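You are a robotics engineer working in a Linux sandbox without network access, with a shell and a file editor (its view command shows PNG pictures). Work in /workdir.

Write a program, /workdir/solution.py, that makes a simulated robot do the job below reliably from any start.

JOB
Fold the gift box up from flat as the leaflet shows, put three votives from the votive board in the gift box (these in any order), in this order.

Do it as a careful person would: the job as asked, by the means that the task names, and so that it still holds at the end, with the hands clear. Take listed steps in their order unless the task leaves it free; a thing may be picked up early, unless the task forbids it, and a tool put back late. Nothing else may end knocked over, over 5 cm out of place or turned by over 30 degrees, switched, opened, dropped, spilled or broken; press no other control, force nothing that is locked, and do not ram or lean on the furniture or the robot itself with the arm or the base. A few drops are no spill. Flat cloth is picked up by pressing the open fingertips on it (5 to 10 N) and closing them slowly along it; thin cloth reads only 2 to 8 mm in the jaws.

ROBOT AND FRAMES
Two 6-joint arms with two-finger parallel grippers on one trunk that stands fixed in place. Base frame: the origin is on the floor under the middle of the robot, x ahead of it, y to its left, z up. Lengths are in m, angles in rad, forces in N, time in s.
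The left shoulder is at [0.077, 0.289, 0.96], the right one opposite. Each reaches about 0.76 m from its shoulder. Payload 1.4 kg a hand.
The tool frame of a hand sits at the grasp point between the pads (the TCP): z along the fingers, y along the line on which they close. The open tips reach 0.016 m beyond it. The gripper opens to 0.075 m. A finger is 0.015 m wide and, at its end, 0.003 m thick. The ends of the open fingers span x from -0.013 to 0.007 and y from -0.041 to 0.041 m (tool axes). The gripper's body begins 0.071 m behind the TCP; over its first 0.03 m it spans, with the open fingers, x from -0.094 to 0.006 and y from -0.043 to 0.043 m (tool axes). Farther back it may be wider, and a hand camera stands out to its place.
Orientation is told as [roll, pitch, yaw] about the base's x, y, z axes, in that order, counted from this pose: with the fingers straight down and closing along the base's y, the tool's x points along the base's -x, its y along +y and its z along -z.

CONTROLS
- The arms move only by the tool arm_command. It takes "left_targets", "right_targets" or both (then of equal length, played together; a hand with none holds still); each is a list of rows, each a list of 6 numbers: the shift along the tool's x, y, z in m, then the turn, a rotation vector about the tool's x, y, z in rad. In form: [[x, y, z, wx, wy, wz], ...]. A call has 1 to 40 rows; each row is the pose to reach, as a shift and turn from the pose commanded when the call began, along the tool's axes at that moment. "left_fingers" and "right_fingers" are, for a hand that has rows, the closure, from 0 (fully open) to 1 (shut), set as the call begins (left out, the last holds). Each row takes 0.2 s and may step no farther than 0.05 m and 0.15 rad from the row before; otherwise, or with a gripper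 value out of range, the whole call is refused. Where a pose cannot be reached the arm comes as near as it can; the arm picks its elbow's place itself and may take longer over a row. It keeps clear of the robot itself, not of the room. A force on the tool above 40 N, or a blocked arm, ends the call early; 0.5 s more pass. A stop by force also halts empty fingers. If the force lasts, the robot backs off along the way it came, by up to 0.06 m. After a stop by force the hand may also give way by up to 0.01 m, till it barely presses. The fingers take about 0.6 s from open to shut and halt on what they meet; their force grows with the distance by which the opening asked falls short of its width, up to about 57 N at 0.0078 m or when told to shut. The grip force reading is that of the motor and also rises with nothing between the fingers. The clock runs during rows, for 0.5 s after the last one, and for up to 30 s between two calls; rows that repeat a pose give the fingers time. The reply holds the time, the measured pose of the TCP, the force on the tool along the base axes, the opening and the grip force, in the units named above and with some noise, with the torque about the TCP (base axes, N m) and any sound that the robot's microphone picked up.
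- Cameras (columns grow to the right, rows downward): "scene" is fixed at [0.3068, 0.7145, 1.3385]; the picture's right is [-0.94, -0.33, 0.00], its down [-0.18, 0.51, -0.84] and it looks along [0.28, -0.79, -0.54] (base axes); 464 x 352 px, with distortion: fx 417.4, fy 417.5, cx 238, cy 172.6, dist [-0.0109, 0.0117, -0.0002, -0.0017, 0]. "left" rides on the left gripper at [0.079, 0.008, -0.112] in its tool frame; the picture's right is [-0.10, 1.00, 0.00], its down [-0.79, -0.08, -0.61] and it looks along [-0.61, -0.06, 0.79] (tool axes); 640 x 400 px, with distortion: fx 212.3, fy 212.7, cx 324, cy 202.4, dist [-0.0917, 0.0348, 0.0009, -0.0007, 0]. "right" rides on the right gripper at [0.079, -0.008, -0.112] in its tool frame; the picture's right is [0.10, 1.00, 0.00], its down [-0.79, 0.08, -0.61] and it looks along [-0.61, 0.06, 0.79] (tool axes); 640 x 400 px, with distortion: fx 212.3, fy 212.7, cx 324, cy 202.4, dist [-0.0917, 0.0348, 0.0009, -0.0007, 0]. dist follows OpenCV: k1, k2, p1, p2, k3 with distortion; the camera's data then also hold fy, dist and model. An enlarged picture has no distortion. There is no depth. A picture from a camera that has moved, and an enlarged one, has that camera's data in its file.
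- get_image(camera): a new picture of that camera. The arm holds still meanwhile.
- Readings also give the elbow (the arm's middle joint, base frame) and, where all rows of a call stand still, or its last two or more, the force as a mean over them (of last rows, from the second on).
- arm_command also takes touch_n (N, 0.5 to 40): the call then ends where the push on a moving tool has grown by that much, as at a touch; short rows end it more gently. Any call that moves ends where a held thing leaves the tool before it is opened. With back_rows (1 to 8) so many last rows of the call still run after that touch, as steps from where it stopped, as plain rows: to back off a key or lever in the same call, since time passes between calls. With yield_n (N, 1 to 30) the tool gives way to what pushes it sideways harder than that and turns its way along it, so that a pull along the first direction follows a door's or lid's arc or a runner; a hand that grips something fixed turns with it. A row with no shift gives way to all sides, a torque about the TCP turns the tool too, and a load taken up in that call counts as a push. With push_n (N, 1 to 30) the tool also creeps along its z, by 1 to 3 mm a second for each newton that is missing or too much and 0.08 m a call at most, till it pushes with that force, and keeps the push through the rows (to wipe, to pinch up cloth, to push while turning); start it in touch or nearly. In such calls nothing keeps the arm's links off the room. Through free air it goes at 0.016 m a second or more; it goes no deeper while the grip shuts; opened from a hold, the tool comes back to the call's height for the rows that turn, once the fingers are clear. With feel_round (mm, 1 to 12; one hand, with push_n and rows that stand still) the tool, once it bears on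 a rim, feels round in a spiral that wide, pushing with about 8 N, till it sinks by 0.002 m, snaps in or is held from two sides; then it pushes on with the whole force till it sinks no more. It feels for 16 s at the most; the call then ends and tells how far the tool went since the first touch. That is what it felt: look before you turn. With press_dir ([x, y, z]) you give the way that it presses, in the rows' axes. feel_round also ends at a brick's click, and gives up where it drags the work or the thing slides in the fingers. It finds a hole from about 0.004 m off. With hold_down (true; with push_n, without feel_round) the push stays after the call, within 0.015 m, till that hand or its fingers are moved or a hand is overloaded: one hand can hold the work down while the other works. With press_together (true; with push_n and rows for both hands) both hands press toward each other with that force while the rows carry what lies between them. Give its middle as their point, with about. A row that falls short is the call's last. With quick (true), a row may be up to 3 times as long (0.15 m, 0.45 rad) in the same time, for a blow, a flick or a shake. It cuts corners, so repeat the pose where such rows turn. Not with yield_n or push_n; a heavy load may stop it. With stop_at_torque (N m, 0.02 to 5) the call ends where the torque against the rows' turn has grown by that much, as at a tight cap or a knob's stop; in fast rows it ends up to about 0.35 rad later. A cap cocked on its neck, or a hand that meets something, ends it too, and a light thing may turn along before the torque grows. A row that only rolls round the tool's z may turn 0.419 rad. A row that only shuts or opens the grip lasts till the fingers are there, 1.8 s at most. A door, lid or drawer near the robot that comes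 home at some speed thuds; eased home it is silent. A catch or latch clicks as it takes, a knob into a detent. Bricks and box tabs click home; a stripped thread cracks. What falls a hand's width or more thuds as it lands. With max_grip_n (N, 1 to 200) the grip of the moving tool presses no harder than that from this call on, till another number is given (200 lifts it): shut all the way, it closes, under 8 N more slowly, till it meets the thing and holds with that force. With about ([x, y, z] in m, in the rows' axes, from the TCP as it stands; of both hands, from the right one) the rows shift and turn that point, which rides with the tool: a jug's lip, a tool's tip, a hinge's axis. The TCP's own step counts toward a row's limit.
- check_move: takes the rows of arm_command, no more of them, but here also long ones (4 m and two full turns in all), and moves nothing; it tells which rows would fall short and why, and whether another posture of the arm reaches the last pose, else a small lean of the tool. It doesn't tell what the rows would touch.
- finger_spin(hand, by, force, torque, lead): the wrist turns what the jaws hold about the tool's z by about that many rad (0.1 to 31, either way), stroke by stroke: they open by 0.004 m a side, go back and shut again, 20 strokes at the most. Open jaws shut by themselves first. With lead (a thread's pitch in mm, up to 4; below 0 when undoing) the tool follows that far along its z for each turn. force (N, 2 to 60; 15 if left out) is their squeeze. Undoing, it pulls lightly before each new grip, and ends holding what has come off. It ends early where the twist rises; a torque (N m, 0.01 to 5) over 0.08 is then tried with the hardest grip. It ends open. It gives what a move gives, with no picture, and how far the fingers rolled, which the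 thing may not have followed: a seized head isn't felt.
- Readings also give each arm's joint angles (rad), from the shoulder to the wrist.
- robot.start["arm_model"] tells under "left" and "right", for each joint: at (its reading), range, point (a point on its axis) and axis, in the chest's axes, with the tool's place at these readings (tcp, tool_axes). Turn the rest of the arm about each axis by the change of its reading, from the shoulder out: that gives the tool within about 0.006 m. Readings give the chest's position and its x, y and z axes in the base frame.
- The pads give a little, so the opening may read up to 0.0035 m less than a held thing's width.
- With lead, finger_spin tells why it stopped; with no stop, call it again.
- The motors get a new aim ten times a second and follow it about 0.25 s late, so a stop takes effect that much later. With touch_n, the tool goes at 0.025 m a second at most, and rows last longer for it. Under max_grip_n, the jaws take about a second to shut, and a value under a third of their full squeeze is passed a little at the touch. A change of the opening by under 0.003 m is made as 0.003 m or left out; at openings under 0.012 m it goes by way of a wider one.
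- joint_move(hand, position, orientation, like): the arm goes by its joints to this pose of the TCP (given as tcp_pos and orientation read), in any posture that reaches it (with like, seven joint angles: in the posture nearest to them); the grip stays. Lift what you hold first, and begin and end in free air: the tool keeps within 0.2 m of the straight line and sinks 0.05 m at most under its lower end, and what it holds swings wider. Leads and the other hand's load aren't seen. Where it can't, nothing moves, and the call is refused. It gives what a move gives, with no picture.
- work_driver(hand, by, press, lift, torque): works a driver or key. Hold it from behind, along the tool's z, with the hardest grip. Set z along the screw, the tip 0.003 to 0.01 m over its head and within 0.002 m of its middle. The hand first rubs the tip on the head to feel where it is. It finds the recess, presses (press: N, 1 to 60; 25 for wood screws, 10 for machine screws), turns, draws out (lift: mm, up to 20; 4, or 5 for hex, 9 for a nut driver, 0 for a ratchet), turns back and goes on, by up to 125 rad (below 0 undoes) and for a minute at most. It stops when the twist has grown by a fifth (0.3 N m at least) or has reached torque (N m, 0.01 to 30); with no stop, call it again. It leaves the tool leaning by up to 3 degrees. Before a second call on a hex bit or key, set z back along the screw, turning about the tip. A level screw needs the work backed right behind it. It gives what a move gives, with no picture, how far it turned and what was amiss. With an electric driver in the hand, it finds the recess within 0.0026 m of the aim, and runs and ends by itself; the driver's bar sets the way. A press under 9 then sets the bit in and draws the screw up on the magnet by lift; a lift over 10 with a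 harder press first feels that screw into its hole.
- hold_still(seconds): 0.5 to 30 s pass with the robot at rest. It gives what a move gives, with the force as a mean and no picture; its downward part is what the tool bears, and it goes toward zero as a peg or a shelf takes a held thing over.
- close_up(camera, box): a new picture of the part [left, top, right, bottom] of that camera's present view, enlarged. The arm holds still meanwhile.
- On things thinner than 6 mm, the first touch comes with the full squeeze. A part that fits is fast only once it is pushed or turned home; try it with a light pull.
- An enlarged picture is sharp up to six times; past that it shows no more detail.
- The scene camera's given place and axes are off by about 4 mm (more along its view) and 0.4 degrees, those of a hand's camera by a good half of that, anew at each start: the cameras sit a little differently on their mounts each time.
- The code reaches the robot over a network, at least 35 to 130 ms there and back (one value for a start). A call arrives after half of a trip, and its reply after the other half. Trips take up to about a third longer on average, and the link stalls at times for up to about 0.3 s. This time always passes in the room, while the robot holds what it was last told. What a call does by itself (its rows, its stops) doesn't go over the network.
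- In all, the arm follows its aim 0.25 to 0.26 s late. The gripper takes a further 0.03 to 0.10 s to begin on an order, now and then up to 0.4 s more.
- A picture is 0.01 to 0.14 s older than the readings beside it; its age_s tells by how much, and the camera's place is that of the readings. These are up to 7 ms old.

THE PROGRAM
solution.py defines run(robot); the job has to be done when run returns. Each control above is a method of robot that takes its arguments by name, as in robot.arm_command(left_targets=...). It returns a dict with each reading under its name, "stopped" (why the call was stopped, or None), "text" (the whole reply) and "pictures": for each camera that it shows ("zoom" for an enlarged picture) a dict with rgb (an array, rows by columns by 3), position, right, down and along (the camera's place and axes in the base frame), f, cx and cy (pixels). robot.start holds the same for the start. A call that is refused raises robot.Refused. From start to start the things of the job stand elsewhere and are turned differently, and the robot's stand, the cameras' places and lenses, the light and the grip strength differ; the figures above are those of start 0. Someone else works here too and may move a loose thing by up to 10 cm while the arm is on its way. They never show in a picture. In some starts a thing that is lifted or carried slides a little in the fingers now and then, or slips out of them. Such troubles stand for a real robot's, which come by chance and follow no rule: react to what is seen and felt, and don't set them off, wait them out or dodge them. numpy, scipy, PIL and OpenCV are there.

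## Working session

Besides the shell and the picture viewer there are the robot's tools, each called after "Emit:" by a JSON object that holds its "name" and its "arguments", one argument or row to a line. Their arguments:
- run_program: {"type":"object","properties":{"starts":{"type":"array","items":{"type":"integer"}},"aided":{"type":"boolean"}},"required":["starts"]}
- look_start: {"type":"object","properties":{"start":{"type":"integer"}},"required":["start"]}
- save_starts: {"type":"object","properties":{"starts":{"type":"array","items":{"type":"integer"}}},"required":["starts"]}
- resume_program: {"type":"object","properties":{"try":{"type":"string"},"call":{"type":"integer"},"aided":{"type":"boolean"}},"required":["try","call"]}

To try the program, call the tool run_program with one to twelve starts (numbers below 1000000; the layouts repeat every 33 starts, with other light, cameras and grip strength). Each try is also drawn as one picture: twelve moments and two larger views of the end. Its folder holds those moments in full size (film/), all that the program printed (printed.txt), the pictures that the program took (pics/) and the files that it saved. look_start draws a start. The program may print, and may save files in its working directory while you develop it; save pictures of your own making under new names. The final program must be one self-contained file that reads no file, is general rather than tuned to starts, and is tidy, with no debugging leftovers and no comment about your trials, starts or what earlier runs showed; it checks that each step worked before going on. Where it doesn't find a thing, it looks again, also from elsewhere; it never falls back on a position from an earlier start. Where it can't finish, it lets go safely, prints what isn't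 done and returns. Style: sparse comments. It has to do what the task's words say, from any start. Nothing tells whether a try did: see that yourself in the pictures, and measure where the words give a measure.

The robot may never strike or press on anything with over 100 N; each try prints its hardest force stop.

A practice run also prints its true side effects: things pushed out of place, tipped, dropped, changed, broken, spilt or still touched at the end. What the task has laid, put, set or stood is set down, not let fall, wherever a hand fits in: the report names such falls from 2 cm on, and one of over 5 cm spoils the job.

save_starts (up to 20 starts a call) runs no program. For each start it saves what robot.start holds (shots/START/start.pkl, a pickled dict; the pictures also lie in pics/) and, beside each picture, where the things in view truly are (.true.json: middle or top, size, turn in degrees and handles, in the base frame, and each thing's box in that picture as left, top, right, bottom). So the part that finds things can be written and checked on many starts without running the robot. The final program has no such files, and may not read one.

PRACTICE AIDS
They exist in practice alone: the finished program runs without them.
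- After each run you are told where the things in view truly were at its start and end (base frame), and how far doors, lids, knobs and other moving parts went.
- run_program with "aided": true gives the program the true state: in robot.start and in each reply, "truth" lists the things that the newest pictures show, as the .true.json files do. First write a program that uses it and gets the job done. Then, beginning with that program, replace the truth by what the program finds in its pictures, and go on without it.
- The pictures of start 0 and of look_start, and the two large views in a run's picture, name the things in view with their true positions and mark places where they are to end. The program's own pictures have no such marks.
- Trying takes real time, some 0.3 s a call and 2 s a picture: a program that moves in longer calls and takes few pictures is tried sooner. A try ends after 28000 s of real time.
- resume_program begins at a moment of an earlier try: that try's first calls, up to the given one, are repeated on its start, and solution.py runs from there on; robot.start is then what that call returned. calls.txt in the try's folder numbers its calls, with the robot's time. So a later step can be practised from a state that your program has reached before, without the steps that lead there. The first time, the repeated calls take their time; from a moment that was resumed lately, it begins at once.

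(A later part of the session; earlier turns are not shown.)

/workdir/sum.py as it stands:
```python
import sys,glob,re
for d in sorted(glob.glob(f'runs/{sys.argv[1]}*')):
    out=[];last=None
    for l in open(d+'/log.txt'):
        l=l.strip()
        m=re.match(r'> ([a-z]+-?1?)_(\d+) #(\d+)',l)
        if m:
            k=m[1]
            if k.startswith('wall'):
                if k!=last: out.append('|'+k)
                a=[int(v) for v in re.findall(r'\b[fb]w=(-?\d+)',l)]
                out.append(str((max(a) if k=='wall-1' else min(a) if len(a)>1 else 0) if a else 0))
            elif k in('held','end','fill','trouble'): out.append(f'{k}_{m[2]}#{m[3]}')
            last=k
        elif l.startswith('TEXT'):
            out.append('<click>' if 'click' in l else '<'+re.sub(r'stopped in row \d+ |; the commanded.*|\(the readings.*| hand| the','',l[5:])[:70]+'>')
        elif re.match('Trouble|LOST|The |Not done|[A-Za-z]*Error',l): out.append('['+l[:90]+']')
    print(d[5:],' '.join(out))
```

Emit:
{"name": "run_program", "arguments": {
  "starts": [34,35,37,41,43,44,46,104],
  "aided": true
}}

```text
start 34: the program ran to its end; ended at 1172 s after 713 calls; force stops 4, the hardest at 40 N; side effects: none; picture: runs/090_start34/film.png
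truly, at the start (base frame, m): gift box middle [0.448, 0.143, 0.741], turned -74.0 degrees; votive middle [0.434, -0.206, 0.769], turned -84.0 degrees; gift box inside top [0.452, 0.144, 0.743], turned -74.0 degrees; votive middle [0.521, -0.197, 0.769], turned -84.0 degrees; votive middle [0.607, -0.187, 0.769], turned -84.0 degrees; gift box front wall middle [0.368, 0.12, 0.741], turned to -0.0 degrees (shut 90.0, open 0.0); gift box right front ear middle [0.404, 0.0, 0.741], turned to -0.0 degrees (shut 90.0, open 0.0); gift box left front ear middle [0.335, 0.24, 0.741], turned to -0.0 degrees (shut 90.0, open 0.0); gift box right outer wall middle [0.484, 0.018, 0.741], turned to 0.0 degrees (shut 90.0, open 0.0); gift box right wall top middle [0.492, -0.011, 0.741], turned to -0.0 degrees (shut 90.0, open 0.0); gift box left outer wall middle [0.412, 0.268, 0.741], turned to 0.0 degrees (shut 90.0, open 0.0); gift box right inner wall middle [0.5, -0.039, 0.741], turned to -0.0 degrees (shut 90.0, open 0.0); gift box back wall middle [0.528, 0.166, 0.741], turned to -0.0 degrees (shut 90.0, open 0.0); gift box left wall top middle [0.404, 0.296, 0.741], turned to -0.0 degrees (shut 90.0, open 0.0); gift box right back ear middle [0.561, 0.046, 0.741], turned to -0.0 degrees (shut 90.0, open 0.0); gift box left inner wall middle [0.396, 0.325, 0.741], turned to -0.0 degrees (shut 90.0, open 0.0)
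truly, at the end (base frame, m): gift box middle [0.38, -0.039, 0.741], turned 89.0 degrees; votive middle [0.38, 0.026, 0.766], turned -7.0 degrees; gift box inside top [0.376, -0.039, 0.743], turned 89.0 degrees; votive middle [0.521, -0.197, 0.769], turned -84.0 degrees; votive middle [0.607, -0.187, 0.769], turned -84.0 degrees; gift box left wall top middle [0.378, -0.14, 0.795], turned to 88.7 degrees (shut 90.0, open 0.0); gift box left outer wall middle [0.378, -0.143, 0.768], turned to 89.5 degrees (shut 90.0, open 0.0); gift box left inner wall middle [0.378, -0.136, 0.769], turned to 90.5 degrees (shut 90.0, open 0.0); mailing box middle [0.498, 0.481, 0.762], turned -76.0 degrees; votive board middle [0.521, -0.197, 0.743], turned -84.0 degrees; gift box back wall middle [0.323, -0.038, 0.768], turned to 89.5 degrees (shut 90.0, open 0.0); gift box front wall middle [0.437, -0.041, 0.768], turned to 89.4 degrees (shut 90.0, open 0.0); gift box right wall top middle [0.382, 0.061, 0.795], turned to 89.0 degrees (shut 90.0, open 0.0); gift box right outer wall middle [0.382, 0.064, 0.768], turned to 89.5 degrees (shut 90.0, open 0.0); gift box right inner wall middle [0.382, 0.057, 0.769], turned to 90.3 degrees (shut 90.0, open 0.0)
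truly, parts that move: gift box front wall turns from 90 (shut) to 0 (open) degrees: -0 at the start, -0 to 147.4 on the way, 89.4 at the end; gift box right front ear turns from 90 (shut) to 0 (open) degrees: -0 at the start, -22.4 to 172 on the way, 89.5 at the end; gift box left front ear turns from 90 (shut) to 0 (open) degrees: -0 at the start, -22.4 to 156.2 on the way, 89.5 at the end; gift box right outer wall turns from 90 (shut) to 0 (open) degrees: 0 at the start, 0 to 90.5 on the way, 89.5 at the end; gift box right wall top turns from 90 (shut) to 0 (open) degrees: -0 at the start, -0 to 99.6 on the way, 89 at the end; gift box left outer wall turns from 90 (shut) to 0 (open) degrees: 0 at the start, 0 to 90.5 on the way, 89.5 at the end; gift box right inner wall turns from 90 (shut) to 0 (open) degrees: -0 at the start, -0 to 110.2 on the way, 90.3 at the end; gift box back wall turns from 90 (shut) to 0 (open) degrees: -0 at the start, -0 to 163 on the way, 89.5 at the end

start 35: the program ran to its end; ended at 923 s after 567 calls; force stops 0; side effects: none; picture: runs/090_start35/film.png
truly, at the start (base frame, m): gift box middle [0.389, 0.188, 0.741], turned -65.0 degrees; votive middle [0.359, -0.188, 0.769], turned -4.0 degrees; gift box inside top [0.393, 0.19, 0.743], turned -65.0 degrees; votive middle [0.353, -0.275, 0.769], turned -4.0 degrees; votive middle [0.365, -0.101, 0.769], turned -4.0 degrees; gift box front wall middle [0.314, 0.153, 0.741], turned to -0.0 degrees (shut 90.0, open 0.0); gift box right front ear middle [0.369, 0.04, 0.741], turned to -0.0 degrees (shut 90.0, open 0.0); votive board middle [0.359, -0.188, 0.743], turned -4.0 degrees; gift box right outer wall middle [0.445, 0.07, 0.741],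 turned to 0.0 degrees (shut 90.0, open 0.0); gift box left front ear middle [0.262, 0.266, 0.741], turned to -0.0 degrees (shut 90.0, open 0.0); gift box right wall top middle [0.458, 0.043, 0.741], turned to -0.0 degrees (shut 90.0, open 0.0); gift box right inner wall middle [0.47, 0.017, 0.741], turned to -0.0 degrees (shut 90.0, open 0.0); gift box back wall middle [0.465, 0.223, 0.741], turned to -0.0 degrees (shut 90.0, open 0.0); gift box left outer wall middle [0.334, 0.306, 0.741], turned to 0.0 degrees (shut 90.0, open 0.0); gift box right back ear middle [0.516, 0.11, 0.741], turned to -0.0 degrees (shut 90.0, open 0.0); gift box left wall top middle [0.321, 0.333, 0.741], turned to -0.0 degrees (shut 90.0, open 0.0)
truly, at the end (base frame, m): gift box middle [0.359, 0.072, 0.741], turned 88.0 degrees; votive middle [0.359, 0.141, 0.766], turned 75.0 degrees; gift box inside top [0.355, 0.072, 0.743], turned 88.0 degrees; votive middle [0.358, 0.09, 0.766], turned 59.0 degrees; votive middle [0.356, 0.037, 0.766], turned 56.0 degrees; votive board middle [0.359, -0.188, 0.743], turned -4.0 degrees; gift box right wall top middle [0.362, 0.173, 0.795], turned to 90.0 degrees (shut 90.0, open 0.0); gift box right outer wall middle [0.362, 0.176, 0.768], turned to 89.5 degrees (shut 90.0, open 0.0); mailing box middle [0.487, 0.576, 0.762], turned 137.0 degrees; gift box right inner wall middle [0.362, 0.169, 0.768], turned to 89.2 degrees (shut 90.0, open 0.0); gift box left wall top middle [0.355, -0.028, 0.795], turned to 89.3 degrees (shut 90.0, open 0.0); gift box left outer wall middle [0.355, -0.031, 0.768], turned to 89.5 degrees (shut 90.0, open 0.0); gift box left inner wall middle [0.355, -0.024, 0.769], turned to 89.9 degrees (shut 90.0, open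 0.0); gift box back wall middle [0.302, 0.074, 0.768], turned to 90.6 degrees (shut 90.0, open 0.0); gift box front wall middle [0.415, 0.07, 0.768], turned to 90.6 degrees (shut 90.0, open 0.0)
truly, parts that move: gift box front wall turns from 90 (shut) to 0 (open) degrees: -0 at the start, -0 to 147.8 on the way, 90.6 at the end; gift box right front ear turns from 90 (shut) to 0 (open) degrees: -0 at the start, -23.3 to 169 on the way, 89.5 at the end; gift box right outer wall turns from 90 (shut) to 0 (open) degrees: 0 at the start, -4.1 to 90.5 on the way, 89.5 at the end; gift box left front ear turns from 90 (shut) to 0 (open) degrees: -0 at the start, -23.3 to 168.6 on the way, 89.5 at the end; gift box right wall top turns from 90 (shut) to 0 (open) degrees: -0 at the start, -0 to 100.3 on the way, 90 at the end; gift box right inner wall turns from 90 (shut) to 0 (open) degrees: -0 at the start, -0 to 109.2 on the way, 89.2 at the end; gift box back wall turns from 90 (shut) to 0 (open) degrees: -0 at the start, -0 to 155.4 on the way, 90.6 at the end; gift box left outer wall turns from 90 (shut) to 0 (open) degrees: 0 at the start, 0 to 90.5 on the way, 89.5 at the end

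start 37: the program ran to its end; ended at 917 s after 560 calls; force stops 0; side effects: none; picture: runs/090_start37/film.png
truly, at the start (base frame, m): gift box middle [0.419, 0.125, 0.741], turned -110.0 degrees; votive middle [0.622, -0.217, 0.769], turned -74.0 degrees; gift box inside top [0.423, 0.124, 0.743], turned -110.0 degrees; votive middle [0.538, -0.241, 0.769], turned -74.0 degrees; votive middle [0.454, -0.265, 0.769], turned -74.0 degrees; gift box right front ear middle [0.301, 0.035, 0.741], turned to 0.0 degrees (shut 90.0, open 0.0); gift box front wall middle [0.341, 0.153, 0.741], turned to -0.0 degrees (shut 90.0, open 0.0); gift box right outer wall middle [0.376, 0.003, 0.741], turned to 0.0 degrees (shut 90.0, open 0.0); gift box right wall top middle [0.366, -0.025, 0.741], turned to -0.0 degrees (shut 90.0, open 0.0); gift box right inner wall middle [0.356, -0.053, 0.741], turned to -0.0 degrees (shut 90.0, open 0.0); gift box right back ear middle [0.455, -0.02, 0.741], turned to 0.0 degrees (shut 90.0, open 0.0); gift box back wall middle [0.498, 0.097, 0.741], turned to -0.0 degrees (shut 90.0, open 0.0); gift box left front ear middle [0.384, 0.27, 0.741], turned to -0.0 degrees (shut 90.0, open 0.0); gift box left outer wall middle [0.463, 0.248, 0.741], turned to 0.0 degrees (shut 90.0, open 0.0); gift box left wall top middle [0.473, 0.276, 0.741], turned to -0.0 degrees (shut 90.0, open 0.0); gift box left back ear middle [0.538, 0.215, 0.741], turned to 0.0 degrees (shut 90.0, open 0.0)
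truly, at the end (base frame, m): gift box middle [0.358, -0.059, 0.741], turned 88.0 degrees; votive middle [0.356, 0.001, 0.766], turned 11.0 degrees; gift box inside top [0.354, -0.059, 0.743], turned 88.0 degrees; votive middle [0.354, -0.058, 0.766], turned 3.0 degrees; votive middle [0.348, -0.115, 0.766], turned 10.0 degrees; gift box left wall top middle [0.354, -0.159, 0.795], turned to 88.6 degrees (shut 90.0, open 0.0); gift box left outer wall middle [0.354, -0.163, 0.768], turned to 89.5 degrees (shut 90.0, open 0.0); gift box left inner wall middle [0.354, -0.155, 0.769], turned to 90.6 degrees (shut 90.0, open 0.0); mailing box middle [0.5, 0.491, 0.762], turned -105.0 degrees; gift box back wall middle [0.302, -0.057, 0.768], turned to 90.3 degrees (shut 90.0, open 0.0); votive board middle [0.538, -0.241, 0.743], turned -74.0 degrees; gift box front wall middle [0.414, -0.061, 0.768], turned to 90.4 degrees (shut 90.0, open 0.0); gift box right wall top middle [0.362, 0.041, 0.795], turned to 89.2 degrees (shut 90.0, open 0.0); gift box right outer wall middle [0.362, 0.044, 0.768], turned to 89.5 degrees (shut 90.0, open 0.0); gift box right inner wall middle [0.362, 0.037, 0.769], turned to 90.1 degrees (shut 90.0, open 0.0)
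truly, parts that move: gift box right front ear turns from 90 (shut) to 0 (open) degrees: 0 at the start, -65.9 to 168 on the way, 89.5 at the end; gift box front wall turns from 90 (shut) to 0 (open) degrees: -0 at the start, -0 to 160.8 on the way, 90.4 at the end; gift box right outer wall turns from 90 (shut) to 0 (open) degrees: 0 at the start, -2.8 to 90.5 on the way, 89.5 at the end; gift box right wall top turns from 90 (shut) to 0 (open) degrees: -0 at the start, -0 to 99.3 on the way, 89.2 at the end; gift box right inner wall turns from 90 (shut) to 0 (open) degrees: -0 at the start, -0 to 110.9 on the way, 90.1 at the end; gift box right back ear turns from 90 (shut) to 0 (open) degrees: 0 at the start, -37.4 to 171.2 on the way, 89.5 at the end; gift box back wall turns from 90 (shut) to 0 (open) degrees: -0 at the start, -0 to 152.3 on the way, 90.3 at the end; gift box left front ear turns from 90 (shut) to 0 (open) degrees: -0 at the start, -65.9 to 170 on the way, 89.5 at the end

start 41: the program ran to its end; ended at 524 s after 373 calls; force stops 0; side effects: none; picture: runs/090_start41/film.png
truly, at the start (base frame, m): gift box middle [0.49, 0.16, 0.741], turned 121.0 degrees; votive middle [0.474, -0.136, 0.769], turned -87.0 degrees; gift box inside top [0.487, 0.158, 0.743], turned 121.0 degrees; votive middle [0.561, -0.132, 0.769], turned -87.0 degrees; votive middle [0.648, -0.128, 0.769], turned -87.0 degrees; gift box right back ear middle [0.355, 0.224, 0.741], turned to -0.0 degrees (shut 90.0, open 0.0); gift box back wall middle [0.419, 0.117, 0.741], turned to -0.0 degrees (shut 90.0, open 0.0); gift box right outer wall middle [0.423, 0.271, 0.741], turned to 0.0 degrees (shut 90.0, open 0.0); gift box right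 wall top middle [0.407, 0.297, 0.741], turned to -0.0 degrees (shut 90.0, open 0.0); gift box right inner wall middle [0.392, 0.322, 0.741], turned to -0.0 degrees (shut 90.0, open 0.0); gift box left back ear middle [0.485, 0.011, 0.741], turned to 0.0 degrees (shut 90.0, open 0.0); gift box right front ear middle [0.495, 0.309, 0.741], turned to 0.0 degrees (shut 90.0, open 0.0); gift box front wall middle [0.561, 0.203, 0.741], turned to -0.0 degrees (shut 90.0, open 0.0); gift box left outer wall middle [0.557, 0.049, 0.741], turned to 0.0 degrees (shut 90.0, open 0.0); gift box left wall top middle [0.573, 0.023, 0.741], turned to -0.0 degrees (shut 90.0, open 0.0); gift box left inner wall middle [0.588, -0.002, 0.741], turned to -0.0 degrees (shut 90.0, open 0.0)
truly, at the end (base frame, m): gift box middle [0.389, 0.146, 0.741], turned 102.0 degrees; votive middle [0.474, -0.136, 0.769], turned -87.0 degrees; gift box inside top [0.385, 0.145, 0.743], turned 102.0 degrees; votive middle [0.561, -0.132, 0.769], turned -87.0 degrees; votive middle [0.648, -0.128, 0.769], turned -87.0 degrees; gift box right inner wall middle [0.348, 0.331, 0.742], turned to -0.0 degrees (shut 90.0, open 0.0); gift box right wall top middle [0.355, 0.302, 0.742], turned to -0.1 degrees (shut 90.0, open 0.0); gift box right back ear middle [0.295, 0.248, 0.767], turned to -33.7 degrees (shut 90.0, open 0.0); gift box right front ear middle [0.432, 0.278, 0.767], turned to -38.7 degrees (shut 90.0, open 0.0); gift box right outer wall middle [0.361, 0.273, 0.742], turned to 0.0 degrees (shut 90.0, open 0.0); gift box back wall middle [0.334, 0.134, 0.768], turned to 90.1 degrees (shut 90.0, open 0.0); mailing box middle [0.49, 0.628, 0.762], turned 19.0 degrees; gift box front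 wall middle [0.443, 0.158, 0.768], turned to 92.8 degrees (shut 90.0, open 0.0); gift box left inner wall middle [0.43, -0.039, 0.742], turned to -0.0 degrees (shut 90.0, open 0.0); votive board middle [0.561, -0.132, 0.743], turned -87.0 degrees; gift box left back ear middle [0.347, 0.013, 0.767], turned to -33.8 degrees (shut 90.0, open 0.0)
truly, parts that move: gift box right back ear turns from 90 (shut) to 0 (open) degrees: -0 at the start, -66.5 to -0 on the way, -33.7 at the end; gift box back wall turns from 90 (shut) to 0 (open) degrees: -0 at the start, -0 to 161 on the way, 90.1 at the end; gift box right outer wall turns from 90 (shut) to 0 (open) degrees: 0 at the start, -0.1 to 0.3 on the way, 0 at the end; gift box right wall top turns from 90 (shut) to 0 (open) degrees: -0 at the start, -0.1 to -0 on the way, -0.1 at the end; gift box right inner wall turns from 90 (shut) to 0 (open) degrees: -0 at the start, -0 to -0 on the way, -0 at the end; gift box left back ear turns from 90 (shut) to 0 (open) degrees: 0 at the start, -66.5 to 0 on the way, -33.8 at the end; gift box right front ear turns from 90 (shut) to 0 (open) degrees: 0 at the start, -78.1 to 0.3 on the way, -38.7 at the end; gift box front wall turns from 90 (shut) to 0 (open) degrees: -0 at the start, -0 to 163.1 on the way, 92.8 at the end

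start 43: the program ran to its end; ended at 1060 s after 627 calls; force stops 0; side effects: none; picture: runs/090_start43/film.png
truly, at the start (base frame, m): gift box middle [0.506, 0.078, 0.741], turned -71.0 degrees; votive middle [0.519, -0.189, 0.769], turned 93.0 degrees; gift box inside top [0.51, 0.079, 0.743], turned -71.0 degrees; votive middle [0.432, -0.194, 0.769], turned 93.0 degrees; votive middle [0.606, -0.185, 0.769], turned 93.0 degrees; gift box left front ear middle [0.389, 0.17, 0.741], turned to -0.0 degrees (shut 90.0, open 0.0); gift box front wall middle [0.427, 0.051, 0.741], turned to -0.0 degrees (shut 90.0, open 0.0); gift box left outer wall middle [0.465, 0.201, 0.741], turned to 0.0 degrees (shut 90.0, open 0.0); gift box left wall top middle [0.455, 0.229, 0.741], turned to -0.0 degrees (shut 90.0, open 0.0); gift box left inner wall middle [0.446, 0.257, 0.741], turned to -0.0 degrees (shut 90.0, open 0.0); gift box right front ear middle [0.468, -0.066, 0.741], turned to -0.0 degrees (shut 90.0, open 0.0); gift box left back ear middle [0.544, 0.222, 0.741], turned to 0.0 degrees (shut 90.0, open 0.0); gift box back wall middle [0.585, 0.104, 0.741], turned to -0.0 degrees (shut 90.0, open 0.0); votive board middle [0.519, -0.189, 0.743], turned 93.0 degrees; gift box right outer wall middle [0.548, -0.045, 0.741], turned to 0.0 degrees (shut 90.0, open 0.0); gift box right wall top middle [0.557, -0.074, 0.741], turned to -0.0 degrees (shut 90.0, open 0.0)
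truly, at the end (base frame, m): gift box middle [0.428, -0.014, 0.741], turned 88.0 degrees; votive middle [0.428, 0.046, 0.766], turned 166.0 degrees; gift box inside top [0.424, -0.014, 0.743], turned 88.0 degrees; votive middle [0.606, -0.185, 0.769], turned 93.0 degrees; votive middle [0.519, -0.189, 0.769], turned 93.0 degrees; gift box left wall top middle [0.425, -0.114, 0.795], turned to 89.1 degrees (shut 90.0, open 0.0); gift box left outer wall middle [0.425, -0.117, 0.768], turned to 89.5 degrees (shut 90.0, open 0.0); gift box left inner wall middle [0.425, -0.11, 0.769], turned to 90.1 degrees (shut 90.0, open 0.0); mailing box middle [0.583, 0.532, 0.762], turned -6.0 degrees; votive board middle [0.519, -0.189, 0.743], turned 93.0 degrees; gift box right wall top middle [0.431, 0.086, 0.795], turned to 87.6 degrees (shut 90.0, open 0.0); gift box right outer wall middle [0.431, 0.09, 0.768], turned to 89.5 degrees (shut 90.0, open 0.0); gift box back wall middle [0.372, -0.012, 0.768], turned to 89.8 degrees (shut 90.0, open 0.0); gift box right inner wall middle [0.431, 0.083, 0.769], turned to 91.6 degrees (shut 90.0, open 0.0); gift box front wall middle [0.485, -0.015, 0.768], turned to 89.4 degrees (shut 90.0, open 0.0)
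truly, parts that move: gift box left front ear turns from 90 (shut) to 0 (open) degrees: -0 at the start, -49.5 to 162.5 on the way, 89.5 at the end; gift box front wall turns from 90 (shut) to 0 (open) degrees: -0 at the start, -0 to 155.6 on the way, 89.4 at the end; gift box left outer wall turns from 90 (shut) to 0 (open) degrees: 0 at the start, -2 to 90 on the way, 89.5 at the end; gift box left wall top turns from 90 (shut) to 0 (open) degrees: -0 at the start, -0 to 97.5 on the way, 89.1 at the end; gift box left inner wall turns from 90 (shut) to 0 (open) degrees: -0 at the start, -0.9 to 109.7 on the way, 90.1 at the end; gift box right front ear turns from 90 (shut) to 0 (open) degrees: -0 at the start, -49.5 to 152.6 on the way, 89.5 at the end; gift box left back ear turns from 90 (shut) to 0 (open) degrees: 0 at the start, -39.6 to 172 on the way, 89.5 at the end; gift box back wall turns from 90 (shut) to 0 (open) degrees: -0 at the start, -0 to 152.6 on the way, 89.8 at the end

start 44: the program ran to its end; ended at 921 s after 565 calls; force stops 2, the hardest at 40 N; side effects: none; picture: runs/090_start44/film.png
truly, at the start (base frame, m): gift box middle [0.469, 0.247, 0.741], turned -111.0 degrees; votive middle [0.513, -0.094, 0.769], turned 87.0 degrees; gift box inside top [0.472, 0.246, 0.743], turned -111.0 degrees; votive middle [0.427, -0.09, 0.769], turned 87.0 degrees; votive middle [0.34, -0.085, 0.769], turned 87.0 degrees; gift box front wall middle [0.391, 0.277, 0.741], turned to -0.0 degrees (shut 90.0, open 0.0); gift box right front ear middle [0.348, 0.16, 0.741], turned to -0.0 degrees (shut 90.0, open 0.0); gift box right outer wall middle [0.422, 0.126, 0.741], turned to 0.0 degrees (shut 90.0, open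 0.0); gift box left front ear middle [0.437, 0.393, 0.741], turned to 0.0 degrees (shut 90.0, open 0.0); gift box right wall top middle [0.411, 0.098, 0.741], turned to -0.0 degrees (shut 90.0, open 0.0); gift box right inner wall middle [0.401, 0.07, 0.741], turned to -0.0 degrees (shut 90.0, open 0.0); gift box back wall middle [0.546, 0.217, 0.741], turned to -0.0 degrees (shut 90.0, open 0.0); gift box left outer wall middle [0.515, 0.368, 0.741], turned to 0.0 degrees (shut 90.0, open 0.0); gift box right back ear middle [0.5, 0.101, 0.741], turned to -0.0 degrees (shut 90.0, open 0.0); gift box left wall top middle [0.526, 0.396, 0.741], turned to -0.0 degrees (shut 90.0, open 0.0); gift box left inner wall middle [0.536, 0.424, 0.741], turned to -0.0 degrees (shut 90.0, open 0.0)
truly, at the end (base frame, m): gift box middle [0.396, 0.116, 0.741], turned 87.0 degrees; votive middle [0.399, 0.179, 0.766], turned 120.0 degrees; gift box inside top [0.392, 0.116, 0.743], turned 87.0 degrees; votive middle [0.396, 0.125, 0.766], turned 139.0 degrees; votive middle [0.389, 0.069, 0.766], turned 156.0 degrees; gift box right wall top middle [0.402, 0.216, 0.795], turned to 88.3 degrees (shut 90.0, open 0.0); gift box right outer wall middle [0.402, 0.219, 0.768], turned to 89.5 degrees (shut 90.0, open 0.0); gift box right inner wall middle [0.401, 0.212, 0.769], turned to 90.9 degrees (shut 90.0, open 0.0); gift box back wall middle [0.34, 0.119, 0.768], turned to 90.1 degrees (shut 90.0, open 0.0); votive board middle [0.427, -0.09, 0.743], turned 87.0 degrees; mailing box middle [0.535, 0.633, 0.762], turned 133.0 degrees; gift box front wall middle [0.452, 0.112, 0.768], turned to 90.6 degrees (shut 90.0, open 0.0); gift box left wall top middle [0.391, 0.015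, 0.795], turned to 87.8 degrees (shut 90.0, open 0.0); gift box left outer wall middle [0.391, 0.012, 0.768], turned to 89.5 degrees (shut 90.0, open 0.0); gift box left inner wall middle [0.391, 0.019, 0.769], turned to 91.4 degrees (shut 90.0, open 0.0)
truly, parts that move: gift box front wall turns from 90 (shut) to 0 (open) degrees: -0 at the start, -0 to 161.6 on the way, 90.6 at the end; gift box right front ear turns from 90 (shut) to 0 (open) degrees: -0 at the start, -70 to 171 on the way, 89.5 at the end; gift box right outer wall turns from 90 (shut) to 0 (open) degrees: 0 at the start, -1.6 to 90.6 on the way, 89.5 at the end; gift box left front ear turns from 90 (shut) to 0 (open) degrees: 0 at the start, -70 to 172 on the way, 89.5 at the end; gift box right wall top turns from 90 (shut) to 0 (open) degrees: -0 at the start, -0 to 100 on the way, 88.3 at the end; gift box right inner wall turns from 90 (shut) to 0 (open) degrees: -0 at the start, -0 to 111 on the way, 90.9 at the end; gift box back wall turns from 90 (shut) to 0 (open) degrees: -0 at the start, -0 to 159.5 on the way, 90.1 at the end; gift box left outer wall turns from 90 (shut) to 0 (open) degrees: 0 at the start, -1.5 to 90.5 on the way, 89.5 at the end

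start 46: the program ran to its end; ended at 1005 s after 616 calls; force stops 0; side effects: none; picture: runs/090_start46/film.png
truly, at the start (base frame, m): gift box middle [0.463, 0.243, 0.741], turned -81.0 degrees; votive middle [0.479, -0.062, 0.769], turned -96.0 degrees; gift box inside top [0.467, 0.244, 0.743], turned -81.0 degrees; votive middle [0.565, -0.071, 0.769], turned -96.0 degrees; votive middle [0.393, -0.052, 0.769], turned -96.0 degrees; gift box front wall middle [0.381, 0.23, 0.741], turned to -0.0 degrees (shut 90.0, open 0.0); gift box right front ear middle [0.403, 0.107, 0.741], turned to -0.0 degrees (shut 90.0, open 0.0); gift box right outer wall middle [0.484, 0.115, 0.741], turned to 0.0 degrees (shut 90.0, open 0.0); gift box left front ear middle [0.362, 0.353, 0.741], turned to -0.0 degrees (shut 90.0, open 0.0); gift box right wall top middle [0.489, 0.086, 0.741], turned to -0.0 degrees (shut 90.0, open 0.0); gift box right inner wall middle [0.494, 0.057, 0.741], turned to -0.0 degrees (shut 90.0, open 0.0); gift box left outer wall middle [0.442, 0.372, 0.741], turned to 0.0 degrees (shut 90.0, open 0.0); gift box back wall middle [0.545, 0.257, 0.741], turned to -0.0 degrees (shut 90.0, open 0.0); gift box right back ear middle [0.564, 0.134, 0.741], turned to -0.0 degrees (shut 90.0, open 0.0); gift box left wall top middle [0.437, 0.401, 0.741], turned to -0.0 degrees (shut 90.0, open 0.0); gift box left inner wall middle [0.432, 0.43, 0.741], turned to -0.0 degrees (shut 90.0, open 0.0)
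truly, at the end (base frame, m): gift box middle [0.415, 0.15, 0.741], turned -89.0 degrees; votive middle [0.479, -0.062, 0.769], turned -96.0 degrees; gift box inside top [0.419, 0.15, 0.743], turned -89.0 degrees; votive middle [0.565, -0.071, 0.769], turned -96.0 degrees; votive middle [0.393, -0.052, 0.769], turned -96.0 degrees; gift box left wall top middle [0.414, 0.251, 0.795], turned to 78.1 degrees (shut 90.0, open 0.0); gift box left outer wall middle [0.414, 0.254, 0.768], turned to 89.6 degrees (shut 90.0, open 0.0); gift box left inner wall middle [0.414, 0.247, 0.77], turned to 101.0 degrees (shut 90.0, open 0.0); gift box front wall middle [0.359, 0.15, 0.768], turned to 90.3 degrees (shut 90.0, open 0.0); gift box back wall middle [0.472, 0.151, 0.768], turned to 90.2 degrees (shut 90.0, open 0.0); mailing box middle [0.424, 0.576, 0.762], turned -73.0 degrees; gift box right wall top middle [0.417, 0.05, 0.795], turned to 88.2 degrees (shut 90.0, open 0.0); gift box right inner wall middle [0.417, 0.054, 0.769], turned to 91.0 degrees (shut 90.0, open 0.0); gift box right outer wall middle [0.417, 0.047, 0.768], turned to 89.5 degrees (shut 90.0, open 0.0); votive board middle [0.479, -0.062, 0.743], turned -96.0 degrees
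truly, parts that move: gift box front wall turns from 90 (shut) to 0 (open) degrees: -0 at the start, -0 to 148.6 on the way, 90.3 at the end; gift box right front ear turns from 90 (shut) to 0 (open) degrees: -0 at the start, -25.4 to 172 on the way, 89.5 at the end; gift box right outer wall turns from 90 (shut) to 0 (open) degrees: 0 at the start, -1.3 to 90.5 on the way, 89.5 at the end; gift box left front ear turns from 90 (shut) to 0 (open) degrees: -0 at the start, -25.4 to 169.4 on the way, 89.5 at the end; gift box right wall top turns from 90 (shut) to 0 (open) degrees: -0 at the start, -0 to 100.1 on the way, 88.2 at the end; gift box right inner wall turns from 90 (shut) to 0 (open) degrees: -0 at the start, -0 to 110.9 on the way, 91 at the end; gift box left outer wall turns from 90 (shut) to 0 (open) degrees: 0 at the start, 0 to 90.5 on the way, 89.6 at the end; gift box back wall turns from 90 (shut) to 0 (open) degrees: -0 at the start, -0 to 163.4 on the way, 90.2 at the end

start 104: the program ran to its end; ended at 943 s after 574 calls; force stops 0; side effects: none; picture: runs/090_start104/film.png
truly, at the start (base frame, m): gift box middle [0.501, 0.304, 0.741], turned 82.0 degrees; votive middle [0.585, 0.003, 0.769], turned -177.0 degrees; gift box inside top [0.497, 0.305, 0.743], turned 82.0 degrees; votive middle [0.589, -0.084, 0.769], turned -177.0 degrees; votive middle [0.593, -0.171, 0.769], turned -177.0 degrees; gift box left back ear middle [0.402, 0.193, 0.741], turned to 0.0 degrees (shut 90.0, open 0.0); gift box back wall middle [0.419, 0.316, 0.741], turned to -0.0 degrees (shut 90.0, open 0.0); gift box left outer wall middle [0.482, 0.176, 0.741], turned to 0.0 degrees (shut 90.0, open 0.0); gift box left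 wall top middle [0.478, 0.146, 0.741], turned to -0.0 degrees (shut 90.0, open 0.0); gift box left inner wall middle [0.474, 0.117, 0.741], turned to -0.0 degrees (shut 90.0, open 0.0); gift box right back ear middle [0.438, 0.439, 0.741], turned to -0.0 degrees (shut 90.0, open 0.0); gift box left front ear middle [0.564, 0.169, 0.741], turned to -0.0 degrees (shut 90.0, open 0.0); gift box front wall middle [0.583, 0.292, 0.741], turned to -0.0 degrees (shut 90.0, open 0.0); gift box right outer wall middle [0.52, 0.433, 0.741], turned to 0.0 degrees (shut 90.0, open 0.0); votive board middle [0.589, -0.084, 0.743], turned -177.0 degrees; gift box right wall top middle [0.524, 0.462, 0.741], turned to -0.0 degrees (shut 90.0, open 0.0)
truly, at the end (base frame, m): gift box middle [0.449, -0.004, 0.741], turned -92.0 degrees; votive middle [0.451, 0.052, 0.766], turned -103.0 degrees; gift box inside top [0.453, -0.004, 0.743], turned -92.0 degrees; votive middle [0.443, -0.009, 0.766], turned -118.0 degrees; votive middle [0.441, -0.073, 0.766], turned -117.0 degrees; gift box right wall top middle [0.446, -0.104, 0.795], turned to 88.6 degrees (shut 90.0, open 0.0); gift box right outer wall middle [0.446, -0.107, 0.768], turned to 89.5 degrees (shut 90.0, open 0.0); gift box right inner wall middle [0.446, -0.1, 0.769], turned to 90.6 degrees (shut 90.0, open 0.0); gift box left wall top middle [0.452, 0.096, 0.795], turned to 89.5 degrees (shut 90.0, open 0.0); mailing box middle [0.545, 0.664, 0.762], turned 164.0 degrees; gift box left outer wall middle [0.452, 0.1, 0.768], turned to 89.5 degrees (shut 90.0, open 0.0); gift box front wall middle [0.393, -0.002, 0.768], turned to 90.4 degrees (shut 90.0, open 0.0); gift box left inner wall middle [0.452, 0.092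, 0.769], turned to 89.7 degrees (shut 90.0, open 0.0)
truly, parts that move: gift box left back ear turns from 90 (shut) to 0 (open) degrees: 0 at the start, -53.8 to 166 on the way, 89.5 at the end; gift box back wall turns from 90 (shut) to 0 (open) degrees: -0 at the start, -0 to 156.9 on the way, 90 at the end; gift box left outer wall turns from 90 (shut) to 0 (open) degrees: 0 at the start, -2.3 to 90.5 on the way, 89.5 at the end; gift box left wall top turns from 90 (shut) to 0 (open) degrees: -0 at the start, -0 to 99 on the way, 89.5 at the end; gift box left inner wall turns from 90 (shut) to 0 (open) degrees: -0 at the start, -0 to 108.8 on the way, 89.7 at the end; gift box right back ear turns from 90 (shut) to 0 (open) degrees: -0 at the start, -53.8 to 172 on the way, 89.5 at the end; gift box left front ear turns from 90 (shut) to 0 (open) degrees: -0 at the start, -39 to 169.9 on the way, 89.5 at the end; gift box front wall turns from 90 (shut) to 0 (open) degrees: -0 at the start, -0 to 152.6 on the way, 90.4 at the end
```

```bash
cd /workdir; python3 sum.py 090 | sed 's/<(left): force on tool passed its limit at 40 N >/<40N>/g' | cut -c1-520; echo; awk '/^> fill_2/{f=1} f' runs/090_start43/log.txt | grep -v "^  File\|^    [a-z~^]\|^    \s" | cut -c1-150 | head -30
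```

```text
090_start104 |wall-1 0 13 23 29 34 58 78 87 |wall1 13 23 28 33 60 85 held_1#298 <(right): arm was blocked> <(right): arm was blocked> <click> <(right): arm was blocked> end_1#374 held_2#396 <click> end_2#466 fill_1#487 fill_2#516 fill_3#545 fill_4#572 [The box is folded and holds three votives.]
090_start34 |wall-1 14 23 30 56 80 |wall1 0 0 4 4 <40N> 5 <40N> 5 5 7 <40N> 7 <40N> 6 13 22 28 58 [Trouble in raising the back wall: a long wall does not stay up] trouble_1#382 |wall1 80 80 held_1#456 <click> end_1#529 held_2#560 <click> end_2#630 fill_1#653 fill_2#682 [Trouble in putting the votives in: a place is out of the right arm's reach] trouble_2#686 fill_3#704 [Trouble in putting the votives in: a place is out of the right arm's reach] trouble_3#708
090_start35 |wall-1 14 22 28 34 60 79 |wall1 0 0 4 8 20 26 32 58 80 held_1#305 <click> end_1#377 held_2#399 <click> end_2#469 fill_1#493 fill_2#519 fill_3#542 fill_4#565 [The box is folded and holds three votives.]
090_start37 |wall-1 14 23 28 34 61 77 89 |wall1 13 21 27 32 58 85 held_1#277 <click> end_1#351 held_2#380 <click> end_2#451 fill_1#473 fill_2#501 fill_3#528 fill_4#558 [The box is folded and holds three votives.]
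090_start41 |wall-1 13 21 27 58 78 90 |wall1 0 0 3 6 5 8 18 23 28 57 85 90 [Trouble in closing the first end: the box is not where it was] trouble_1#365 [Trouble in closing the first end: the box is not where it was] trouble_2#371
090_start43 |wall-1 14 22 26 56 77 87 |wall1 11 19 23 27 58 83 held_1#264 [Trouble in closing the first end: an end flap stays down] trouble_1#346 held_2#377 <(left): held thing left tool> <click> end_1#448 held_3#468 <(left): held thing left tool> <click> end_2#549 fill_1#570 fill_2#596 [Trouble in putting the votives in: a place is out of the right arm's reach] trouble_2#600 fill_3#618 [Trouble in putting the votives in: a place is out of the right arm's reach] trouble_3#622
090_start44 |wall-1 16 23 28 <40N> 33 56 78 89 |wall1 8 21 27 <40N> 32 58 88 held_1#288 <click> end_1#361 held_2#383 <click> end_2#456 fill_1#479 fill_2#509 fill_3#536 fill_4#563 [The box is folded and holds three votives.]
090_start46 |wall-1 13 21 26 30 58 80 |wall1 10 20 25 30 60 82 82 held_1#293 <click> <right out of reach, approached as far as arm can: row 1 (row 1: arm ca> [Trouble in closing the first end: an arm fell short of its aim] trouble_1#385 held_2#416 <click> end_1#488 held_3#513 [Trouble in closing the second end: an end wall does not click home] trouble_2#605 <left out of reach, approached as far as arm can: row 7 (row 7: joint 4> [The left hand could not be taken away: an arm fell short of its aim] <left out of reac

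> fill_2 #596 clicks 2 bw=90 fw=89 lbe=90 lfe=90 liw=90 low=90 lwt=89 rbe=90 riw=92 row=90 rwt=88 box 0.428 -0.014 88
  votives [423  46][-5  0  2] [ 606 -178][ 0  7 -1] [ 519 -184][ 0  5 -1]
  look#600 r 110 s0.00 0.427 -0.007 0.741 -90.3 w-=91 e--=88~3 e-+=86 w+=92 e+-=88~3 e++=86 o-=88 t-=90 i-=90 o+=90 t+=90 i+=90 | T bw=90 fw=89 lbe=90
  votives [425  53][-3  7  1]
stance 3.0 -0.03
Trouble in putting the votives in: a place is out of the right arm's reach
~~~~~~^^^^^^^^^^^
<run_path>.Trouble: a place is out of the right arm's reach

> trouble_2 #600 clicks 2 bw=90 fw=89 lbe=90 lfe=90 liw=90 low=90 lwt=89 rbe=90 riw=92 row=90 rwt=88 box 0.428 -0.014 88
  look#607 l 170 s0.04 0.427 -0.010 0.741 -90.4 w-=91 e--=88~3 e-+=86 w+=92 e+-=88~3 e++=86 o-=88 t-=90 i-=90 o+=90 t+=90 i+=90 | T bw=90 fw=89 lbe=90
  look#610 r 225 s0.03 0.426 -0.010 0.741 -90.4 w-=91 e--=88~3 e-+=86 w+=92 e+-=88~3 e++=86 o-=88 t-=90 i-=90 o+=90 t+=90 i+=90 | T bw=90 fw=89 lbe=90
  look#612 r 168 s0.01 0.426 -0.009 0.741 -90.4 w-=92 e--=88~3 e-+=86 w+=92 e+-=88~3 e++=86 o-=88 t-=90 i-=90 o+=90 t+=90 i+=90 | T bw=90 fw=89 lbe=90
  look#614 r 188 s0.02 0.426 -0.009 0.740 -90.4 w-=92 e--=88~3 e-+=86 w+=92 e+-=88~3 e++=86 o-=88 t-=90 i-=90 o+=90 t+=90 i+=90 | T bw=90 fw=89 lbe=90
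  look#616 r 101 s0.00 0.426 -0.009 0.740 -90.4 w-=92 e--=88~3 e-+=86 w+=92 e+-=88~3 e++=86 o-=88 t-=90 i-=90 o+=90 t+=90 i+=90 | T bw=90 fw=89 lbe=90
  look#618 r 255 s0.04 0.428 -0.014 0.740 -90.5 w-=92 e--=88~3 e-+=86 w+=92 e+-=88~3 e++=86 o-=88 t-=90 i-=90 o+=90 t+=90 i+=90 | T bw=90 fw=89 lbe=90
  votives [ 612 -182][ 6  3 -2] [ 524 -188][ 5  1 -2] [426  46][-2  0  1]
> fill_3 #618 clicks 2 bw=90 fw=89 lbe=90 lfe=90 liw=90 low=90 lwt=89 rbe=90 riw=92 row=90 rwt=88 box 0.428 -0.014 88
  votives [423  46][-5  0  1] [ 606 -178][ 0  7 -2] [ 520 -184][ 1  5 -2]
  look#622 r 105 s0.01 0.426 -0.010 0.740 -90.2 w-=92 e--=88~3 e-+=86 w+=92 e+-=88~3 e++=86 o-=88 t-=90 i-=90 o+=90 t+=90 i+=90 | T bw=90 fw=89 lbe=90
  votives [424  51][-4  5 -1]
stance 3.0 -0.03
Trouble in putting the votives in: a place is out of the right arm's reach
~~~~~~^^^^^^^^^^^
<run_path>.Trouble: a place is out of the right arm's reach

> trouble_3 #622 clicks 2 bw=90 fw=89 lbe=90 lfe=90 liw=90 low=90 lwt=89 rbe=90 riw=92 row=90 rwt=88 box 0.428 -0.014 88
```

```bash
cd /workdir && awk '/^> wall1_12/{f=1} f' runs/090_start41/log.txt | grep -v "^  File\|^    [a-z~^]\|^    \s\|^~\|^<run\|^$" | cut -c1-170 | head -14; grep -h "out of reach" runs/090_start46/log.txt | cut -c1-330 | head -2; awk '/^> ears_1/{f=1} f' runs/090_start43/log.txt | grep -v "^  File\|^    [a-z~^]\|^    \s\|^~\|^<run\|^$" | cut -c1-190 | head -14; ls runs/090_start41/fit_03[56]*
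```

```text
> wall1_12 #348 clicks 0 bw=90 fw=93 lbe=-34 lfe=-39 rbe=-34 rfe=-39 box 0.385 0.149 131
  votives [ 661 -123][13  5  2] [ 572 -128][11  4  2] [ 484 -133][10  3  2]
carry -1 [ 0.    -0.058  0.036] [ 0.05  0.   -1.  ] 6 6 [ 0.396  0.148 -1.361]
   carried: +[-0.0 -56.1 34.7] -[-0.0 -58.6 34.7] al -0.3 w 2.5 N 29 F [2 2 0] bw=90 fw=93 lbe=-34 lfe=-39 rbe=-34 rfe=-39 box 0.389 0.146 103
  look#359 l 109 s0.05 0.396 0.147 0.744 -76.6 w-=93 e--=-34 e-+=-37 w+=88 e++=-37 | T bw=90 fw=93 lbe=-34 lfe=-39 rbe=-34 rfe=-39 box 0.389 0.146 102
  look#361 l -138 s0.08 0.396 0.150 0.744 -76.8 w-=93 e--=-34 e-+=-37 w+=89 e++=-37 | T bw=90 fw=93 lbe=-34 lfe=-39 rbe=-34 rfe=-39 box 0.389 0.146 102
  look#361 l 148 s0.08 0.398 0.154 0.744 -76.8 w-=93 e--=-34 e-+=-37 w+=89 e++=-37 | T bw=90 fw=93 lbe=-34 lfe=-39 rbe=-34 rfe=-39 box 0.389 0.146 102
  look#363 l -159 s0.09 0.395 0.150 0.744 -76.6 w-=93 e--=-34 e-+=-37 w+=89 e++=-38 | T bw=90 fw=93 lbe=-34 lfe=-39 rbe=-34 rfe=-39 box 0.389 0.146 102
  look#363 l 153 s0.09 0.395 0.153 0.744 -76.7 w-=93 e--=-34 e-+=-37 w+=89 e++=-37 | T bw=90 fw=93 lbe=-34 lfe=-39 rbe=-34 rfe=-39 box 0.389 0.146 102
  look#365 l -157 s0.09 0.396 0.149 0.744 -76.6 w-=93 e--=-34 e-+=-37 w+=89 e++=-38 | T bw=90 fw=93 lbe=-34 lfe=-39 rbe=-34 rfe=-39 box 0.389 0.146 102
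  look#365 l 157 s0.09 0.396 0.151 0.744 -76.7 w-=93 e--=-34 e-+=-37 w+=89 e++=-38 | T bw=90 fw=93 lbe=-34 lfe=-39 rbe=-34 rfe=-39 box 0.389 0.146 102
Trouble in closing the first end: the box is not where it was
Traceback (most recent call last):
> trouble_1 #365 clicks 0 bw=90 fw=93 lbe=-34 lfe=-39 rbe=-34 rfe=-39 box 0.389 0.146 102
  TEXT right hand out of reach, approached as far as the arm can: row 1 (row 1: the arm can't take that pose from this posture; short by 0.0 m and 0.052 rad)
  TEXT left hand out of reach, approached as far as the arm can: row 7 (row 7: joint 4 at its end (1 is at the shoulder); short by 0.008 m and 0.0 rad)
> ears_1 #286 clicks 0 bw=88 fw=89 lbe=90 lfe=48 rbe=-18 rfe=-25 box 0.427 0.089 -66
   lifted: +[49.8 -60.1 47.7] -[49.8 -57.9 47.7] al 0.8 w 2.2 N 34 F [ 0  1 -1] bw=87 fw=78 lbe=90 lfe=48 rbe=-18 rfe=-25 row=1 box 0.423 0.090 -65 t12
   under: +[-201.8 -14.7 4.0] -[-140.8 -14.1 38.6] al -29.6 w 70.1 N 0 F [-2  0  1] bw=87 fw=78 lbe=90 lfe=48 rbe=-18 rfe=-25 row=1 box 0.424 0.088 -66 t12
   landed: +[52.6 -60.1 14.6] -[52.6 -57.9 14.6] al 0.4 w 2.2 N 34 F [ 2 -2 24] bw=87 fw=88 lbe=90 lfe=48 liw=6 low=6 lwt=7 rbe=-18 rfe=-25 box 0.428 0.088 -66
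   raised: +[-99.9 -12.6 92.8] -[-39.8 -13.0 128.9] al -31.0 w 70.1 N 0 F [-1 -2  0] bw=87 fw=88 lbe=90 lfe=48 lwt=29 rbe=-18 rfe=-25 box 0.428 0.088 -66
  look#297 l 148 s0.05 0.415 0.093 0.745 -65.3 w-=89 e--=88~3 e-+=-25 w+=92 e+-=88~3 e++=-19 o-=10~15 | T bw=87 fw=88 lfe=48 lwt=29 rbe=-18 rfe=-25 box 0.428 0.088 -66
   off: +[-250.7 -12.5 85.1] -[-190.2 -11.7 120.4] al -30.2 w 70.1 N 0 F [0 1 0] bw=87 fw=88 lfe=48 lwt=29 rbe=-18 rfe=-25 box 0.428 0.088 -66
   lifted: +[49.9 -55.7 49.8] -[49.8 -53.5 49.8] al 0.5 w 2.2 N 33 F [ 0 -1 -2] bw=87 fw=78 lbe=90 lfe=48 lwt=29 rbe=-18 rfe=-25 row=1 box 0.423 0.092 -65 t12
   under: +[-201.7 -15.0 4.0] -[-140.9 -14.7 38.8] al -29.8 w 70.1 N 0 F [ 0  2 -1] bw=87 fw=77 lbe=90 lfe=48 lwt=29 rbe=-18 rfe=-25 row=1 box 0.423 0.092 -65 t13
   landed: +[53.6 -57.8 14.1] -[53.6 -55.6 14.1] al 0.6 w 2.2 N 34 F [ 1  0 22] bw=87 fw=88 lbe=90 lfe=48 lwt=29 rbe=-18 rfe=-25 box 0.428 0.089 -66
   raised: +[-100.5 -13.4 92.7] -[-40.3 -13.6 128.7] al -30.9 w 70.1 N 0 F [-1 -1  0] bw=87 fw=88 lbe=90 lfe=48 lwt=29 rbe=-18 rfe=-25 box 0.428 0.089 -66
  look#310 l 152 s0.06 0.415 0.093 0.744 -65.3 w-=89 e--=88~3 e-+=-25 w+=92 e+-=88~3 e++=-19 o-=11~15 | T bw=87 fw=88 lfe=48 lwt=29 rbe=-18 rfe=-25 box 0.428 0.089 -66
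   off: +[-255.2 -14.8 84.2] -[-194.5 -13.9 119.3] al -30.0 w 70.1 N 0 F [0 0 1] bw=87 fw=88 lfe=48 lwt=29 rbe=-18 rfe=-25 box 0.428 0.089 -66
   lifted: +[50.8 -56.1 50.7] -[50.8 -53.9 50.6] al 0.5 w 2.2 N 33 F [ 0  1 -3] bw=87 fw=78 lbe=90 lfe=48 lwt=29 rbe=-18 rfe=-25 row=1 box 0.422 0.092 -65 t12
runs/090_start41/fit_0359.jpg
runs/090_start41/fit_0361.jpg
runs/090_start41/fit_0361x.jpg
runs/090_start41/fit_0363.jpg
runs/090_start41/fit_0363x.jpg
runs/090_start41/fit_0365.jpg
runs/090_start41/fit_0365x.jpg
runs/090_start41/fit_0369.jpg
runs/090_start41/fit_0369x.jpg
```

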